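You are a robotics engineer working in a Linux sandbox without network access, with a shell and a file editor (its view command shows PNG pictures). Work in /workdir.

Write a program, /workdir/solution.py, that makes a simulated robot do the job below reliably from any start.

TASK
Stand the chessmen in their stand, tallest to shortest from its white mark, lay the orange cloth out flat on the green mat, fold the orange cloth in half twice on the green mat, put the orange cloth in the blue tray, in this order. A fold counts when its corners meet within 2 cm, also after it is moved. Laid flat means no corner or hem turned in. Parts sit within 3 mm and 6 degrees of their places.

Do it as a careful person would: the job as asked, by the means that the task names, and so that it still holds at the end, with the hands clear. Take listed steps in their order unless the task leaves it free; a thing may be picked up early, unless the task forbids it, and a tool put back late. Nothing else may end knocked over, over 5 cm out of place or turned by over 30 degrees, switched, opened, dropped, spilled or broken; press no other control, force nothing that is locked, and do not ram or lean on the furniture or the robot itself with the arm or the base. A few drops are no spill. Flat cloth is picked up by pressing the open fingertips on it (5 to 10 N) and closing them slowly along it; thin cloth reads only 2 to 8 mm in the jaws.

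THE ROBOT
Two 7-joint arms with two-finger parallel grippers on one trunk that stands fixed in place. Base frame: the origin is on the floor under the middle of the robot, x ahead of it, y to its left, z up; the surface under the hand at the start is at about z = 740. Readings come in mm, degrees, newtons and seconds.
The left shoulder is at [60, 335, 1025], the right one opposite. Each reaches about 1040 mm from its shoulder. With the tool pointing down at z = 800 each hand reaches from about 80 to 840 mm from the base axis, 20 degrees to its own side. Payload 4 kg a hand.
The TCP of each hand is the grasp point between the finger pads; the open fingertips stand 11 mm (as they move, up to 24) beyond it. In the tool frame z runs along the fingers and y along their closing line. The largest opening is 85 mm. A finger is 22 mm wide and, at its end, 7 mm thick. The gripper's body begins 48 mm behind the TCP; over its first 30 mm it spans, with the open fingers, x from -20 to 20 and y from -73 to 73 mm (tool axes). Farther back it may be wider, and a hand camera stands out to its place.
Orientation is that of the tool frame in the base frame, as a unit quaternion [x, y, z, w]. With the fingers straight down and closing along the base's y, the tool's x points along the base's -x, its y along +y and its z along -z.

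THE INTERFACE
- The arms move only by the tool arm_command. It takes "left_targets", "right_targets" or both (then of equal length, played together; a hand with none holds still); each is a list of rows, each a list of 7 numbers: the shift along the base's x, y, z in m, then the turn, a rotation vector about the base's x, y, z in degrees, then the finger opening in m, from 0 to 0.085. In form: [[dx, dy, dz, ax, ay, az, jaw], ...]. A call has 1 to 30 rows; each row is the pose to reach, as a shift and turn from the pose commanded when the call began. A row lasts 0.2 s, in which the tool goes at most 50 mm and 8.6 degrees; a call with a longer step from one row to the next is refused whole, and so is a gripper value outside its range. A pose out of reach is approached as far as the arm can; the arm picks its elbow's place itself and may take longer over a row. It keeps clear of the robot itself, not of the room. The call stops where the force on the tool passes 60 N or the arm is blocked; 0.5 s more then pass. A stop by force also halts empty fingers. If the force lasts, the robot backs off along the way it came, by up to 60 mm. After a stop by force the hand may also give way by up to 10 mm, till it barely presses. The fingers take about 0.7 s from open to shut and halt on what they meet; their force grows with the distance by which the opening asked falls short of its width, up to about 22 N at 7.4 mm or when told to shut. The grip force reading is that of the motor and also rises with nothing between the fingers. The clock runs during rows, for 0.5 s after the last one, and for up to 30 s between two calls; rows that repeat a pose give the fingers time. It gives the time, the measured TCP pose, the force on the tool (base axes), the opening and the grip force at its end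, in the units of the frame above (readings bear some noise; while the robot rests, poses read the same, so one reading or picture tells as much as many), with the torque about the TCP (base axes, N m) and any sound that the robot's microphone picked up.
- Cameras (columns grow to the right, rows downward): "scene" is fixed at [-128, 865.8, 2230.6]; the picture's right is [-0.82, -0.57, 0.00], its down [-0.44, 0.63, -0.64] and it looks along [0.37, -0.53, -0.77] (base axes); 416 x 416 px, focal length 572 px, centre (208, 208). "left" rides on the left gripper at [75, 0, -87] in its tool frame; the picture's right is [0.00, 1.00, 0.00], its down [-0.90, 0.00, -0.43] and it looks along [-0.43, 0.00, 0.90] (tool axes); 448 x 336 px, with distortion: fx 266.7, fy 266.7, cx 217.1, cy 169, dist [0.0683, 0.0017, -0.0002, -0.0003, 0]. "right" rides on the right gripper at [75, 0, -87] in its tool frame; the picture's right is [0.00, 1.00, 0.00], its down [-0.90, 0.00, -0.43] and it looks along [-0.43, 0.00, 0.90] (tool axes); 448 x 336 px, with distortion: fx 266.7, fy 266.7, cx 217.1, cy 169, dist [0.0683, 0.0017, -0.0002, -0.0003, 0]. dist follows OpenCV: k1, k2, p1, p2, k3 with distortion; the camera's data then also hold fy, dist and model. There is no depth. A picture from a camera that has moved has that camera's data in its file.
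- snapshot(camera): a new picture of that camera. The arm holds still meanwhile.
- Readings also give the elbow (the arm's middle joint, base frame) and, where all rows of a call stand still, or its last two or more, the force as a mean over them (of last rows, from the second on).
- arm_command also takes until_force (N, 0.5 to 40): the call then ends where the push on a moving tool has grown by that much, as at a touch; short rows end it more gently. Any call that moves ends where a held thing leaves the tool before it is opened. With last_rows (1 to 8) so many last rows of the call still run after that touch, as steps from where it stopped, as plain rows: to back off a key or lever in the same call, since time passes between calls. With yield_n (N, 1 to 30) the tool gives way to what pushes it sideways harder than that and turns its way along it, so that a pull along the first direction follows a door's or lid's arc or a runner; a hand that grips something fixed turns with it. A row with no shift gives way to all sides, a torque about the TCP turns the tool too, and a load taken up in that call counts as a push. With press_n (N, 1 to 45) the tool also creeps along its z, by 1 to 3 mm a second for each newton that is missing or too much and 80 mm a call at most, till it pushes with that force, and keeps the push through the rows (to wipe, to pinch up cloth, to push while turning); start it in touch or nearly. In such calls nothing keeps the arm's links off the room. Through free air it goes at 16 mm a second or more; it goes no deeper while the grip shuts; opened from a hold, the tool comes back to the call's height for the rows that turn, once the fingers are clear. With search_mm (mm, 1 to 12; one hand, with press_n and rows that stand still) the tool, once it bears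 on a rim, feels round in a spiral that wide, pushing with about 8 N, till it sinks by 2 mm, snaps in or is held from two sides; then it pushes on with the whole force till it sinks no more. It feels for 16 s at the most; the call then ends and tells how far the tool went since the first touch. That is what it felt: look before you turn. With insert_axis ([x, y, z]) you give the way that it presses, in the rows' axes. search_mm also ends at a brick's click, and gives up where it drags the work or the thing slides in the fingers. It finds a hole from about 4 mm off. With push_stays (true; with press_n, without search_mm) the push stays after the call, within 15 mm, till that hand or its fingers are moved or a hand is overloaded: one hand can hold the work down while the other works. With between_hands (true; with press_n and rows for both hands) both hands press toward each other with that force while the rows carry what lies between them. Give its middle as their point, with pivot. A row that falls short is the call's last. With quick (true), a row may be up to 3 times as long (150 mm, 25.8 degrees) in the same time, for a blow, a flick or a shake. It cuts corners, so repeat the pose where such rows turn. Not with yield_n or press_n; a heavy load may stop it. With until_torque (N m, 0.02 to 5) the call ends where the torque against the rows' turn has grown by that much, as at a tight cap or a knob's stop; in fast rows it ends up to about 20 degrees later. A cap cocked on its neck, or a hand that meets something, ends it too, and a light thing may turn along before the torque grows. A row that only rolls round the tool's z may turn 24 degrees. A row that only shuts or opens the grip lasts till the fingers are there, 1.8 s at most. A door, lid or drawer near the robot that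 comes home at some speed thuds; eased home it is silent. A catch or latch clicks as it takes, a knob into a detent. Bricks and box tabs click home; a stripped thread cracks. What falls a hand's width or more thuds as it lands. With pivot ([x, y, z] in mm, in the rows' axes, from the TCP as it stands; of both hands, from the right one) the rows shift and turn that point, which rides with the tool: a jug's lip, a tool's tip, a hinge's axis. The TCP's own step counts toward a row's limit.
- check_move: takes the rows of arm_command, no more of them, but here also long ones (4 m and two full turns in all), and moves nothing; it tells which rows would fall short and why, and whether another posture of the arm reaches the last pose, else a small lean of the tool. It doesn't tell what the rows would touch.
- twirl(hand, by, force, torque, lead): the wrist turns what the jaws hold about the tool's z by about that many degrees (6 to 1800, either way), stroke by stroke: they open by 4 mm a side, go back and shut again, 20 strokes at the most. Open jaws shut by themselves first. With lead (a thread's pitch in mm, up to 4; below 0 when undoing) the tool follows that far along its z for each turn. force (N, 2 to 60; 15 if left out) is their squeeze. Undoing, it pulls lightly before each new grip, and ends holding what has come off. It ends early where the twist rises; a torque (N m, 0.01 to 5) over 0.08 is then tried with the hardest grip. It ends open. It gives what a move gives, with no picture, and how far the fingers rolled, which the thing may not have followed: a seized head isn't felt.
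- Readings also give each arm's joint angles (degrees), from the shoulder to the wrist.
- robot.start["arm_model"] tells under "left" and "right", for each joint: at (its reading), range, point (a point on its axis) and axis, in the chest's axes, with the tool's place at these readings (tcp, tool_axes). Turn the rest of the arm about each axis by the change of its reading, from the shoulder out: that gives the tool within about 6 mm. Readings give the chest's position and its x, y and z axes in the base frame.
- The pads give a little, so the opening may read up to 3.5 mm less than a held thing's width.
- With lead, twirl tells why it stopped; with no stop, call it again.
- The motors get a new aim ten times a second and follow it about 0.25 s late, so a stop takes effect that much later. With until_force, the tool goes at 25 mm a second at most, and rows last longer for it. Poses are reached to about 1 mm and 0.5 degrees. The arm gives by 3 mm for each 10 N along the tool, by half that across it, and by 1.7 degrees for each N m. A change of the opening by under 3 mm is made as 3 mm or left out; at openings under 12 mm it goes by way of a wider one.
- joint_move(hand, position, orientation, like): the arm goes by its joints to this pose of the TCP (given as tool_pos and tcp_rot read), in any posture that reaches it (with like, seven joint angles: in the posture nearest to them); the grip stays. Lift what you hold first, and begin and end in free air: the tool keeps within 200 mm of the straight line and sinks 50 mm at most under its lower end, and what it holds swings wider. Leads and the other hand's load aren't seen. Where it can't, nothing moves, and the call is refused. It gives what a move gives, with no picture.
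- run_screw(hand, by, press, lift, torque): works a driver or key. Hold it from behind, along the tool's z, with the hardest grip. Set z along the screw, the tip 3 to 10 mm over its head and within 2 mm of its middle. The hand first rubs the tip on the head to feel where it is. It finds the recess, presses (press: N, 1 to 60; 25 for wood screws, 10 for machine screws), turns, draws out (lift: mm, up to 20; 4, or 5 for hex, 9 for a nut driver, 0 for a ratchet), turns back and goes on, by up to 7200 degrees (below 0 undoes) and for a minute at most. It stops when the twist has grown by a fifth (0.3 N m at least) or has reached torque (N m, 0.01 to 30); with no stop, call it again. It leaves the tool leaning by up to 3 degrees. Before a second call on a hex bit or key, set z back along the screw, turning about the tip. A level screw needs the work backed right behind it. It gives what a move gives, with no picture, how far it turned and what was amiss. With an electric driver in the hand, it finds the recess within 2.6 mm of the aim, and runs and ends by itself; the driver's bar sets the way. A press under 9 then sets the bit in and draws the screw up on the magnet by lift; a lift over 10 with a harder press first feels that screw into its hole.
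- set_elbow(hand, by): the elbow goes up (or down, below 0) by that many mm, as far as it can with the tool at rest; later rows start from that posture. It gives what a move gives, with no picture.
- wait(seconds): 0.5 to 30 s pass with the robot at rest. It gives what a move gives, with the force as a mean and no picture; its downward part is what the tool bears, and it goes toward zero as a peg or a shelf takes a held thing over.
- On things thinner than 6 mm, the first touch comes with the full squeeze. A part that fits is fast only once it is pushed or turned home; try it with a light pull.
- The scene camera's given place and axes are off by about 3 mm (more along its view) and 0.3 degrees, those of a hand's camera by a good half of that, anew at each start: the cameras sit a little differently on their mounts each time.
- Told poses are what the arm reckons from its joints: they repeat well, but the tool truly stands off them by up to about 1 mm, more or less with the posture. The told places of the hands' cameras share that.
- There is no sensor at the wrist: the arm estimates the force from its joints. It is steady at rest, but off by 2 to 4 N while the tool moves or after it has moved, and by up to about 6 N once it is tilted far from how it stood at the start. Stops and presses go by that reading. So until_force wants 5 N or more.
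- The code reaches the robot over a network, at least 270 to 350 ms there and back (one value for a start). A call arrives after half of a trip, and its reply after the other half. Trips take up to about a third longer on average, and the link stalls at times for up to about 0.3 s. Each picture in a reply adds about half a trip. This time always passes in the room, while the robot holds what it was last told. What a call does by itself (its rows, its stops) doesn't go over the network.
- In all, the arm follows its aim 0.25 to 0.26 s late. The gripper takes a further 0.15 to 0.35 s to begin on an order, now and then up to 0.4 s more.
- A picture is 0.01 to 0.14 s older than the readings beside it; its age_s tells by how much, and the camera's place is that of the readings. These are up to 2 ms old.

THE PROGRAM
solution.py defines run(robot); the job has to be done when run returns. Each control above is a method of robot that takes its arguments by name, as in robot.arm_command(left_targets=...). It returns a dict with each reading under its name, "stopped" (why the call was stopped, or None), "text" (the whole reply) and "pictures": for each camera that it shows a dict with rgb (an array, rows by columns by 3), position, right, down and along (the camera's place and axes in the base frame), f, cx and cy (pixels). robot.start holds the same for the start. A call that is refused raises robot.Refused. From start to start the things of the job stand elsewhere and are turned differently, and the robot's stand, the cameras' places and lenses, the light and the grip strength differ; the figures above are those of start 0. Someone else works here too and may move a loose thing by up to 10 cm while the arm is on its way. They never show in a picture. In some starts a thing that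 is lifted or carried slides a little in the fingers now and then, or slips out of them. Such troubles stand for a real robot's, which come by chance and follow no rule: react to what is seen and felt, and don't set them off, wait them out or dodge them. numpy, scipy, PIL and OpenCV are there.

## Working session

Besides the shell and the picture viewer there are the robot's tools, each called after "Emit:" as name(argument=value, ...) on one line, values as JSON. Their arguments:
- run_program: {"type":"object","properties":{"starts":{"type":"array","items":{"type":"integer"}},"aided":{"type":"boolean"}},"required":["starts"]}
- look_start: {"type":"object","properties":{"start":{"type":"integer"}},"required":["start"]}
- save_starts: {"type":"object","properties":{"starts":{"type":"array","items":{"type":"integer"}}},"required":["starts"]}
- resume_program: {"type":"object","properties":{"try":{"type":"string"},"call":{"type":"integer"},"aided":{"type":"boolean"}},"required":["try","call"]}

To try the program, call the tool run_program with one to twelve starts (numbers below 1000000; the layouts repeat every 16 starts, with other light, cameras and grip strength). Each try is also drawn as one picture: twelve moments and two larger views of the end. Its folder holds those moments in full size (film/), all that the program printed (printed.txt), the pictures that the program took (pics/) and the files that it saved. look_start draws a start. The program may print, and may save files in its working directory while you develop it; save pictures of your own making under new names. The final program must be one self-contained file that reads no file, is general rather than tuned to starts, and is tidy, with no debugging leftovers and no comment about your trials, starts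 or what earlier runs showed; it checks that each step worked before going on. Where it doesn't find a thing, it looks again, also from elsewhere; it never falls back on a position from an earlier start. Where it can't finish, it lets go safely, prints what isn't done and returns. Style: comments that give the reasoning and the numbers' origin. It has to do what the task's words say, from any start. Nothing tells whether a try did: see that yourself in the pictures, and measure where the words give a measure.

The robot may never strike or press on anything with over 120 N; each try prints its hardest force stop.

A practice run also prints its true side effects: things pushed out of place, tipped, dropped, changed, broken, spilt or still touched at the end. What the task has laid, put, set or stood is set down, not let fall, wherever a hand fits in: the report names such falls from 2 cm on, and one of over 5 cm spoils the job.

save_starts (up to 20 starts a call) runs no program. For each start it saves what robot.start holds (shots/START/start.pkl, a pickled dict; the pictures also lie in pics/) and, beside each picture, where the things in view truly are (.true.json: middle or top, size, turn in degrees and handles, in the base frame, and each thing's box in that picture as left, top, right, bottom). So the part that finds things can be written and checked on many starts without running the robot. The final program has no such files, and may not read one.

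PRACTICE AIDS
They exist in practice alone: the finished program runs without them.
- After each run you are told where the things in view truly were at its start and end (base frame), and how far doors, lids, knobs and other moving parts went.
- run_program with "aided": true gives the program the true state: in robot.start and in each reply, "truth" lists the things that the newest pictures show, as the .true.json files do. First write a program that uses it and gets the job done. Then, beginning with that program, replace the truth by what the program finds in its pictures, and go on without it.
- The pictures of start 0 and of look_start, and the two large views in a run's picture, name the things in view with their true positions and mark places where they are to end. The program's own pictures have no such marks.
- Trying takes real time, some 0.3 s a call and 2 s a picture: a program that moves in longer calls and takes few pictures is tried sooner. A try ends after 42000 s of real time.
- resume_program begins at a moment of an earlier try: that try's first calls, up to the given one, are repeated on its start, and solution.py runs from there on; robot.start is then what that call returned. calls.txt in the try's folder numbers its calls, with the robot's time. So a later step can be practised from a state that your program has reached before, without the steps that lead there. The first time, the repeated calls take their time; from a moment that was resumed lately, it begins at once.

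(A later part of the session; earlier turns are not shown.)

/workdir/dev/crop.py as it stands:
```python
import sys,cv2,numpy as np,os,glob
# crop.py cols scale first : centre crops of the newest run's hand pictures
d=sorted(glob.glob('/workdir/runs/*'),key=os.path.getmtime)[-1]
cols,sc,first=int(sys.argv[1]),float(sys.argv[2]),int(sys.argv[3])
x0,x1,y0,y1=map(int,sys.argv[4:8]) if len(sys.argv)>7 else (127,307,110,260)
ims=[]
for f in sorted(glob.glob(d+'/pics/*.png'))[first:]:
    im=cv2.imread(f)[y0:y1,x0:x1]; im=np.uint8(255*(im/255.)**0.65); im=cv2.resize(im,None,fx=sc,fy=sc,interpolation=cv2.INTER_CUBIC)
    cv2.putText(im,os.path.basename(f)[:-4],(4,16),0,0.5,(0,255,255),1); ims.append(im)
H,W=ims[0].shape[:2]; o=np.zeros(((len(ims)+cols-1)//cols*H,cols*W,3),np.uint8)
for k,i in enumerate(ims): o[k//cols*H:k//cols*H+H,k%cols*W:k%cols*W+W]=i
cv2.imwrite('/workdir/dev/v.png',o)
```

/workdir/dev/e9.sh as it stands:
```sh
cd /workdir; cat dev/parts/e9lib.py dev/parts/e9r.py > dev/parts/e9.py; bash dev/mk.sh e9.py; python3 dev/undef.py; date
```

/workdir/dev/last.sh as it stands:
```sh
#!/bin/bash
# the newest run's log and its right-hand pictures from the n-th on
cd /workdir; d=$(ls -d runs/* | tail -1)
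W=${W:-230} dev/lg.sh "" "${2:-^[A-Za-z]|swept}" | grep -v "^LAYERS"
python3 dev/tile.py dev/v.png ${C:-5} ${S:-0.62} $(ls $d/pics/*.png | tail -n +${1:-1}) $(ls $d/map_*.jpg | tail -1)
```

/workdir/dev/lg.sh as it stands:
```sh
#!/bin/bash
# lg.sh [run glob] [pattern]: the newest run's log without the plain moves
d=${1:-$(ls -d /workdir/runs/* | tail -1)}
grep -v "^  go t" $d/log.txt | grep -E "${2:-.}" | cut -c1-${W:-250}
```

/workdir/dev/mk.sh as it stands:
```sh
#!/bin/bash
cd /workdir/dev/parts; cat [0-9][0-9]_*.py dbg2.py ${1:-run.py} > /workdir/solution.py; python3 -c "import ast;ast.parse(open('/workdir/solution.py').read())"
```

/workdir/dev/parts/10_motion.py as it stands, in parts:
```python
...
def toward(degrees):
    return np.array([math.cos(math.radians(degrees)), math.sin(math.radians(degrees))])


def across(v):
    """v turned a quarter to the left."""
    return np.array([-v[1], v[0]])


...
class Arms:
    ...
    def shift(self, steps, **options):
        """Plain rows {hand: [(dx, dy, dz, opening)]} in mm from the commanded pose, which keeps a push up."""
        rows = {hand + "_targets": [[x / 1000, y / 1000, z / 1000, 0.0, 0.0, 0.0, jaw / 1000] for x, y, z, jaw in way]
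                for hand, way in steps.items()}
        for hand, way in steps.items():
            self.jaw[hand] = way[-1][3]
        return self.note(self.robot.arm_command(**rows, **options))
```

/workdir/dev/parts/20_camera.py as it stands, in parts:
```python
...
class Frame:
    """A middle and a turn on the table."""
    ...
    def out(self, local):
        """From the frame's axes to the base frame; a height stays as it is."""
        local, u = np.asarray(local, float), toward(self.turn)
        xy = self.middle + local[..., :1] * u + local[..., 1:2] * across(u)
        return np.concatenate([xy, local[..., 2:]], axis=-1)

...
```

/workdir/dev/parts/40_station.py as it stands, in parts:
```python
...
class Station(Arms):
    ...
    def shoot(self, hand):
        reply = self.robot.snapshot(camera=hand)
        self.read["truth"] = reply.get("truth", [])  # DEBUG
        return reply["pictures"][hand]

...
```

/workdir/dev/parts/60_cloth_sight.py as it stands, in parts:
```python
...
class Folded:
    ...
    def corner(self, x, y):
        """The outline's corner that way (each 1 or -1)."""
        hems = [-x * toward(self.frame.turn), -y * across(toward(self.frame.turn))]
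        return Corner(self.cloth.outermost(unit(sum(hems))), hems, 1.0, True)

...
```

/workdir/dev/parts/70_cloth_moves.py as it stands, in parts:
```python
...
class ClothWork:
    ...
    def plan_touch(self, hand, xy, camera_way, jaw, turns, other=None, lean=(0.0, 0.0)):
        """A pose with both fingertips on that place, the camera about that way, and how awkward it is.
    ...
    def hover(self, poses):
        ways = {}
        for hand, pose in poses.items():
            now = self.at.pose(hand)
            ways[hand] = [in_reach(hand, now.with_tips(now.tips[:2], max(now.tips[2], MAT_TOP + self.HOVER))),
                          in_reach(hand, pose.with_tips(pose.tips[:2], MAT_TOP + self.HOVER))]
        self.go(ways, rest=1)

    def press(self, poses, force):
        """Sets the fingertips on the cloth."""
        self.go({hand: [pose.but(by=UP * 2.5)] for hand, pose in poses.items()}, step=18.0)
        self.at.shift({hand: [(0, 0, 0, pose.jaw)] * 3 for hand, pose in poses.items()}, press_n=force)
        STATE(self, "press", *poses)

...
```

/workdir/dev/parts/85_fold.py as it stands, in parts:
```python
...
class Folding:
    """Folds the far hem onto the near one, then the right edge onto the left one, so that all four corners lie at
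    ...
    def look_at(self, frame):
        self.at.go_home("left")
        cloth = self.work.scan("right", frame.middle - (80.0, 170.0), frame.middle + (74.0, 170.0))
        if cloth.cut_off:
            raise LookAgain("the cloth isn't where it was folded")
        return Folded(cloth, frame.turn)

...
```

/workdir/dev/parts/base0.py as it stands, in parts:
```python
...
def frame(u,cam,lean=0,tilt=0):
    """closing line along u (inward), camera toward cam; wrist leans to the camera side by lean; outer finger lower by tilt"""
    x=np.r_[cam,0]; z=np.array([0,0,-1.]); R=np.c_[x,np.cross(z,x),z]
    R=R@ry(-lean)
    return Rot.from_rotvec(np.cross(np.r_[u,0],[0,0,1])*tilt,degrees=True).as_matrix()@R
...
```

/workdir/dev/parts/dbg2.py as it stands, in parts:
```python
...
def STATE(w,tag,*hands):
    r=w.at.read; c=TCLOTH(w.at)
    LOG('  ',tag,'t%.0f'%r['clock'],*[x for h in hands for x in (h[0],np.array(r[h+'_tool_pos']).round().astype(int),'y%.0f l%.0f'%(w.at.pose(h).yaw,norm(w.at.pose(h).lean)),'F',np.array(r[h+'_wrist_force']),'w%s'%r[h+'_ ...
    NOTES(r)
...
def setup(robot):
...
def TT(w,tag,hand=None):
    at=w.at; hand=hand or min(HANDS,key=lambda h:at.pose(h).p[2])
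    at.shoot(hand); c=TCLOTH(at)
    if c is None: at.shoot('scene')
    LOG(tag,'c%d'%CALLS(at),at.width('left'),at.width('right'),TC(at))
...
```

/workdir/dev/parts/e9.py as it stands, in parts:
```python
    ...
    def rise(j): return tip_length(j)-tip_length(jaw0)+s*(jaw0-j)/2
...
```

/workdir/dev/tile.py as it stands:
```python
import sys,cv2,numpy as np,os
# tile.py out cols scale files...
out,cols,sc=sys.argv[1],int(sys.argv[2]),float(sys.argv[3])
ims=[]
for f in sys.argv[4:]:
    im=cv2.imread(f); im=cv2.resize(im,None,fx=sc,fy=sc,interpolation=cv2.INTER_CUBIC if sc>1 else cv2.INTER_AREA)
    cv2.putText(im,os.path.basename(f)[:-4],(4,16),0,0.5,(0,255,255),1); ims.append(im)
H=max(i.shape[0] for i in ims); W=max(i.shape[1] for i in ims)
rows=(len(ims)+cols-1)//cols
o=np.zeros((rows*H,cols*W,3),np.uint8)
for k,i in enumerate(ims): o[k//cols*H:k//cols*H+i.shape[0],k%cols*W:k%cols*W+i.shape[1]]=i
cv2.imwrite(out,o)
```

Emit:
resume_program(try="063_start58", call=276, aided=true)

```text
start 58: the program ran to its end; ended at 644 s after 37 calls; force stops 0; side effects: none; picture: runs/066_start58/film.png
truly, at the start (base frame, mm): walnut display stand middle [637.0, 287.0, 750.0], turned -81.0 degrees; brass king middle [475.0, 137.0, 780.0], turned -68.0 degrees; brass queen middle [476.0, 380.0, 775.0], turned 122.0 degrees; brass bishop middle [550.0, 230.0, 770.0], turned -24.0 degrees; brass rook middle [550.0, 143.0, 765.0], turned 138.0 degrees; brass pawn middle [481.0, 196.0, 761.0], turned 138.0 degrees; brass pawn middle [460.0, 331.0, 761.0], turned -12.0 degrees; orange cloth middle [835.0, -335.0, 758.0], its own corners [[755.0, -291.0, 749.0], [752.0, -386.0, 751.0], [935.0, -331.0, 741.0], [875.0, -206.0, 741.0]],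 35% lying open; green mat top [612.0, -80.0, 744.0], turned 90.0 degrees; blue tray top [556.0, -390.0, 744.0], turned 85.0 degrees; blue tray middle [556.0, -390.0, 752.0], turned -95.0 degrees
truly, at the end (base frame, mm): walnut display stand middle [637.0, 288.0, 750.0], turned -82.0 degrees; brass king middle [622.0, 392.0, 792.0], turned -52.0 degrees; brass queen middle [628.0, 350.0, 787.0], turned 142.0 degrees; brass bishop middle [634.0, 309.0, 782.0], turned -4.0 degrees; brass rook middle [640.0, 267.0, 777.0], turned 157.0 degrees; brass pawn middle [646.0, 226.0, 773.0], turned 155.0 degrees; brass pawn middle [652.0, 184.0, 773.0], turned 4.0 degrees; orange cloth middle [600.0, -54.0, 755.0], its own corners [[607.0, -8.0, 745.0], [636.0, 38.0, 745.0], [492.0, -8.0, 745.0], [506.0, -4.0, 745.0]], 32% lying open; green mat top [612.0, -80.0, 744.0], turned 90.0 degrees; blue tray top [556.0, -390.0, 744.0], turned 85.0 degrees; blue tray middle [556.0, -390.0, 752.0], turned -95.0 degrees; chessmen leaflet middle [886.0, 220.0, 873.0], turned -90.0 degrees
```

```bash
cd /workdir; C=4 S=0.8 dev/last.sh 6 "^[A-Za-z]|  (pinch|lifted)| > " | tail -n +3 | sed 's/ top.*//'
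```

```text
SLID c585 50.40 85.20 [[[501 -237 747] [498 55 745] [497 54 747] [503 -233 755]]
RISEN c587 49.90 85.20 [[[501 -237 747] [498 57 745] [498 56 747] [503 -234 756]]
MAP 2 close t587 open 0.14 [] | [[[501 -237 747] [498 57 745] [498 56 747] [503 -234 756]] 756.00 0.53]
lower moved 9.87
left [518.8 -89.2] 2.50 [-25. -0.1]
right [639.1 -88. ] 0.00 [0. 0.]
  pinch t611 l [513 -88 772] y0 l25 F [0.3 2.7 7.4] w7.2 r [640 -89 770] y-180 l0 F [-2. -1.8 6.2] w8.8
  lifted t613 l [511 -89 795] y0 l25 F [0.2 0.1 -0.8] w2.4 r [639 -89 794] y-180 l0 F [-1. 0.5 0.2] w1.9
PINCHED2 c613 2.40 1.90 [[[517 -234 748] [498 45 745] [485 16 745] [512 -215 756]]
UP c617 2.40 1.90 [[[593 -165 749] [576 -16 745] [497 -77 769] [511 -113 767]]
LET GO c628 30.00 30.40 [[[607 -8 745] [636 38 745] [492 -8 745] [506 -4 745]]
MAP 3 scan t643 open 0.31 [[[492 -9] 0.99 F e1] [[597 -5] 0.58  e11] [[681 -9] 0.56  e65] [[574 -8] 0.36  e33] [[572 -5] 0.19  e35]] | [[[607 -8 745] [636 38 745] [492 -8 745] [506 -4 745]] 789.00 0.32]
```

View /workdir/dev/v.png

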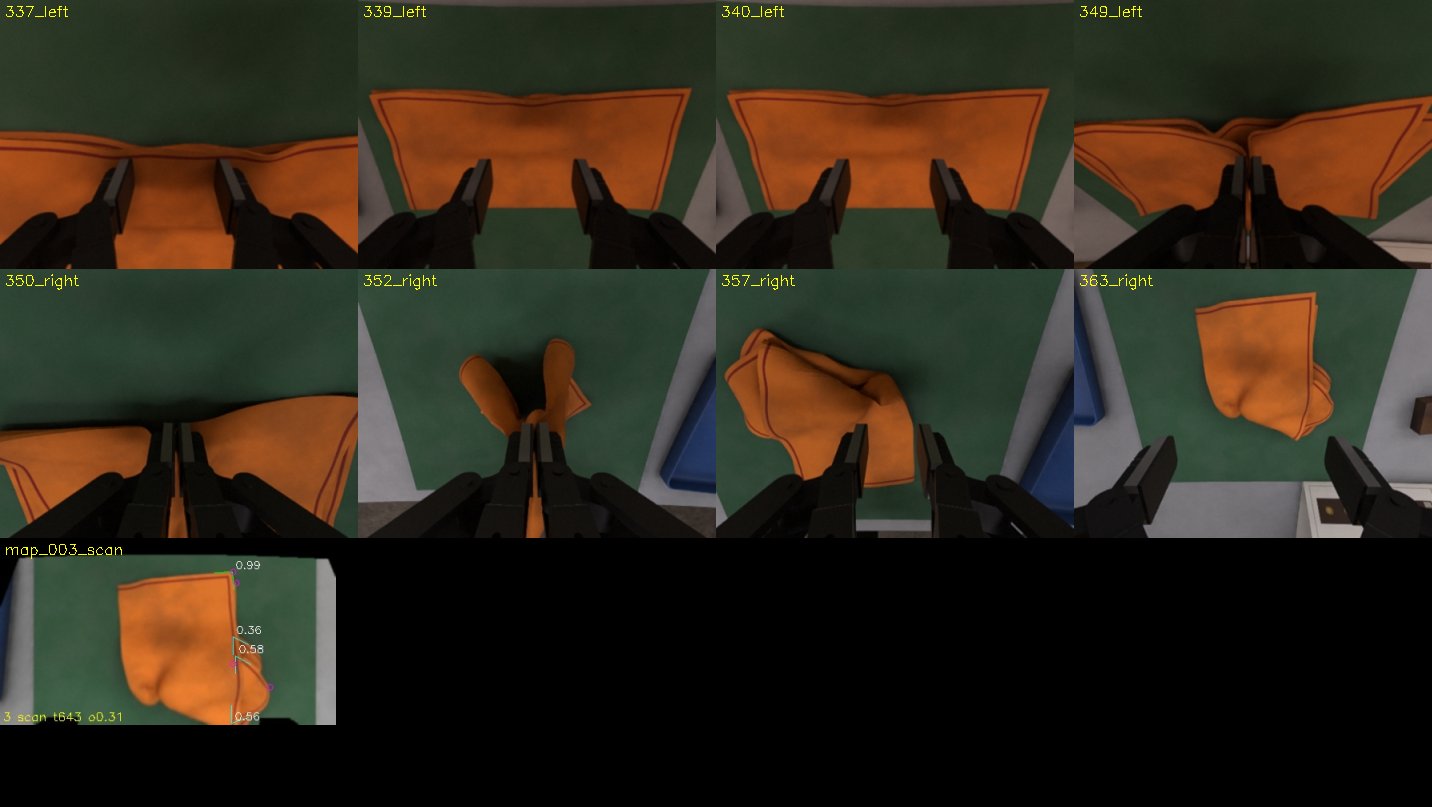

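```bash
cd /workdir; cat > dev/parts/e9r.py <<'E'
def staged(w,hand,pose,stops,force):
    at=w.at
    w.hover({hand:pose}); w.press({hand:pose},force); at.shoot(hand)
    now=pose.jaw
    for stop in stops:
        jaws=[*np.arange(now-4.0,max(stop,12)-1,-4.0),*[stop]*(3 if stop==0 else 1)]
        at.shift({hand:[(0,0,0,j) for j in jaws]},press_n=force); now=stop
        STATE(w,'pinch',hand); at.shoot(hand)
    at.shift({hand:[(0,0,0,0.0)]*8}); STATE(w,'pinch',hand); at.shoot(hand)
    for z in (3,20):
        at.shift({hand:[(0,0,z,0.0)]*3}); STATE(w,'lifted',hand); TT(w,'L',hand)
    at.shift({hand:[(0,0,-21,0.0)]*2}); at.shift({hand:[(0,0,0,pose.jaw)]*5},press_n=5.0); w.rise(hand)
def run(robot):
    at,w=setup(robot); f=Folding(w)
    half=f.look_at(Frame(at.mat.out((-40.0,-7.0)),0.0))
    u=toward(half.frame.turn); v=across(u)
    hem=(half.corner(-1,1).tip+half.corner(-1,-1).tip)/2
    for y,jaw,stops,force in ((0,50,(38,26,14,0),7.0),(0,78,(54,34,14,0),7.0)):
        pose,cost=w.plan_touch('right',hem+u*13+v*y,-u,jaw,{0:0.0})
        staged(w,'right',pose,stops,force)
E
bash dev/e9.sh
```

```text
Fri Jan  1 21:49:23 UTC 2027
```

Emit:
resume_program(try="063_start58", call=276, aided=true)

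```text
start 58: the program ran to its end; ended at 638 s after 48 calls; force stops 0; side effects: none; picture: runs/067_start58/film.png
truly, at the start (base frame, mm): walnut display stand middle [637.0, 287.0, 750.0], turned -81.0 degrees; brass king middle [475.0, 137.0, 780.0], turned -68.0 degrees; brass queen middle [476.0, 380.0, 775.0], turned 122.0 degrees; brass bishop middle [550.0, 230.0, 770.0], turned -24.0 degrees; brass rook middle [550.0, 143.0, 765.0], turned 138.0 degrees; brass pawn middle [481.0, 196.0, 761.0], turned 138.0 degrees; brass pawn middle [460.0, 331.0, 761.0], turned -12.0 degrees; orange cloth middle [835.0, -335.0, 758.0], its own corners [[755.0, -291.0, 749.0], [752.0, -386.0, 751.0], [935.0, -331.0, 741.0], [875.0, -206.0, 741.0]], 35% lying open; green mat top [612.0, -80.0, 744.0], turned 90.0 degrees; blue tray top [556.0, -390.0, 744.0], turned 85.0 degrees; blue tray middle [556.0, -390.0, 752.0], turned -95.0 degrees
truly, at the end (base frame, mm): walnut display stand middle [637.0, 288.0, 750.0], turned -82.0 degrees; brass king middle [622.0, 392.0, 792.0], turned -52.0 degrees; brass queen middle [628.0, 350.0, 787.0], turned 142.0 degrees; brass bishop middle [634.0, 309.0, 782.0], turned -4.0 degrees; brass rook middle [640.0, 267.0, 777.0], turned 157.0 degrees; brass pawn middle [646.0, 226.0, 773.0], turned 155.0 degrees; brass pawn middle [652.0, 184.0, 773.0], turned 4.0 degrees; orange cloth middle [556.0, -92.0, 750.0], its own corners [[486.0, -212.0, 748.0], [482.0, 36.0, 745.0], [459.0, 1.0, 745.0], [480.0, -192.0, 756.0]], 46% lying open; green mat top [612.0, -80.0, 744.0], turned 90.0 degrees; blue tray middle [556.0, -390.0, 752.0], turned -95.0 degrees; red tape gun middle [509.0, 697.0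, 769.0], turned 5.0 degrees
```

```bash
cd /workdir; dev/lg.sh "" "^[A-Za-z]|  (press|pinch|lifted)" | sed 's/ top.*//' | tail -n +3; python3 dev/crop.py 4 1.6 -16 107 327 100 240
```

```text
  press t575 r [511 -89 767] y-0 l0 F [-3.5 0.3 7.3] w50.4
  pinch t577 r [512 -89 769] y0 l0 F [-0.7 1.8 8.1] w38.4
  pinch t580 r [512 -88 770] y0 l0 F [1.4 1.8 6.2] w25.6
  pinch t583 r [512 -89 771] y0 l0 F [0.9 1.4 6.7] w14.4
  pinch t590 r [512 -89 770] y0 l0 F [-0.9 1.5 8. ] w3.1
  pinch t593 r [512 -89 770] y0 l0 F [-0.9 1.4 8.1] w3.1
  lifted t595 r [511 -89 772] y0 l0 F [-0.6 1.5 2.6] w2.9
L c595 30.00 2.90 [[[501 -236 749] [497 60 745] [479 36 745] [483 -209 754]]
  lifted t597 r [512 -89 792] y0 l0 F [0.5 0.4 1.2] w2.9
L c597 30.00 2.90 [[[501 -236 749] [497 60 745] [477 33 745] [481 -205 756]]
  press t608 r [511 -89 759] y-0 l0 F [-2.4 -1.7 7.1] w78.8
  pinch t612 r [512 -89 766] y-0 l0 F [1.7 -2.3 6.8] w54.8
  pinch t615 r [513 -89 769] y-0 l0 F [1.1 -0.8 7.1] w34.8
  pinch t618 r [513 -89 771] y0 l0 F [0.6 -0.5 8. ] w15.1
  pinch t625 r [513 -88 772] y0 l0 F [0.2 0.5 6.9] w5.2
  pinch t628 r [513 -88 772] y0 l0 F [0.2 0.4 6.8] w5.2
  lifted t630 r [512 -89 772] y0 l0 F [0.1 2.3 4.4] w4.8
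L c630 30.00 4.80 [[[488 -212 752] [486 42 745] [458 -6 745] [470 -174 753]]
  lifted t632 r [512 -89 792] y-0 l0 F [-1.6 -0.5 0.3] w4.8
L c632 30.00 4.80 [[[487 -212 751] [482 36 745] [456 -13 745] [470 -174 754]]
```

View /workdir/dev/v.png

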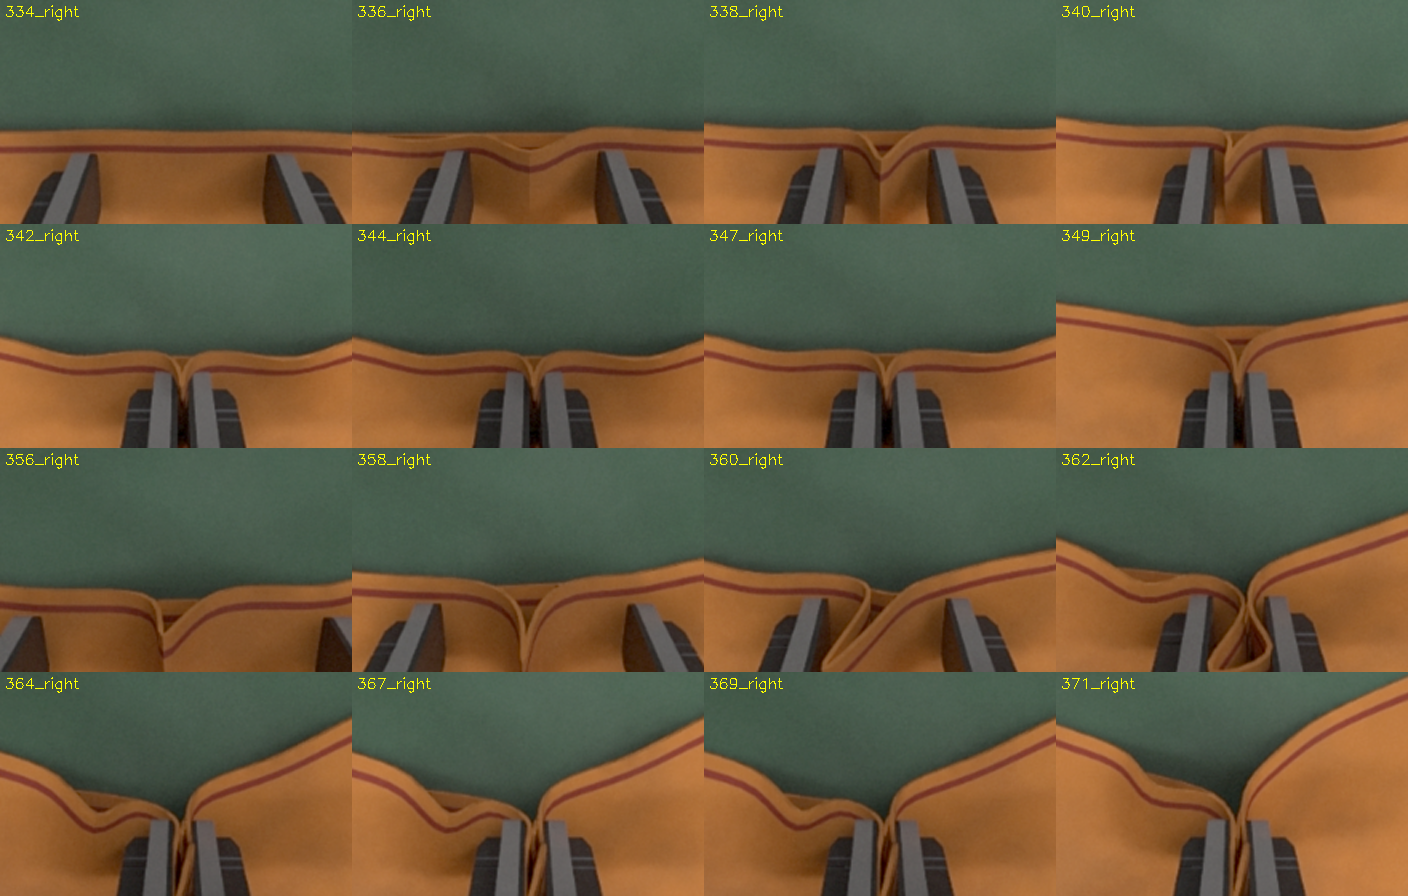

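```bash
cd /workdir; ls; ls dev dev/parts; wc -l dev/parts/*.py; cat dev/mk.sh dev/e9.sh
```

```text
dev
pics
runs
shots
solution.py
start0
dev:
c1.py
c2.py
crop.py
e9.sh
fl.sh
fm.py
fo.sh
k2.py
kin.py
kites.py
last.sh
lg.sh
lib.py
m_left.png
m_right.png
m_scene.png
maps.sh
mk.sh
mont.py
o1.py
o2.py
o3.py
o4.py
o5.py
old_60_b.py
old_85_fold_b.py
old_fold.py
old_sight.py
old_spread_kite.py
old_spread_tri.py
parts
seq.py
t1.py
t10.py
t2.py
t3.py
t4.py
t5.py
t6.py
t7.py
t8.py
t9.py
tile.py
truth.py
undef.py
v.png
v2.png

dev/parts:
10_motion.py
20_camera.py
25_room.py
30_chess_sight.py
40_station.py
50_chess.py
60_cloth_sight.py
70_cloth_moves.py
80_spread.py
85_fold.py
base0.py
dbg.py
dbg2.py
e1.py
e2.py
e3.py
e4.py
e5.py
e6.py
e6a.py
e7.py
e8.py
e9.py
e9lib.py
e9r.py
exp1.py
run.py
   198 dev/parts/10_motion.py
   172 dev/parts/20_camera.py
    75 dev/parts/25_room.py
   280 dev/parts/30_chess_sight.py
    82 dev/parts/40_station.py
   330 dev/parts/50_chess.py
   203 dev/parts/60_cloth_sight.py
   238 dev/parts/70_cloth_moves.py
   191 dev/parts/80_spread.py
   175 dev/parts/85_fold.py
   166 dev/parts/base0.py
    16 dev/parts/dbg.py
    68 dev/parts/dbg2.py
    21 dev/parts/e1.py
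    14 dev/parts/e2.py
    28 dev/parts/e3.py
    20 dev/parts/e4.py
     5 dev/parts/e5.py
     4 dev/parts/e6.py
    32 dev/parts/e6a.py
    16 dev/parts/e7.py
    14 dev/parts/e8.py
    98 dev/parts/e9.py
    78 dev/parts/e9lib.py
    20 dev/parts/e9r.py
     8 dev/parts/exp1.py
    26 dev/parts/run.py
  2578 total
#!/bin/bash
cd /workdir/dev/parts; cat [0-9][0-9]_*.py dbg2.py ${1:-run.py} > /workdir/solution.py; python3 -c "import ast;ast.parse(open('/workdir/solution.py').read())"
cd /workdir; cat dev/parts/e9lib.py dev/parts/e9r.py > dev/parts/e9.py; bash dev/mk.sh e9.py; python3 dev/undef.py; date
```

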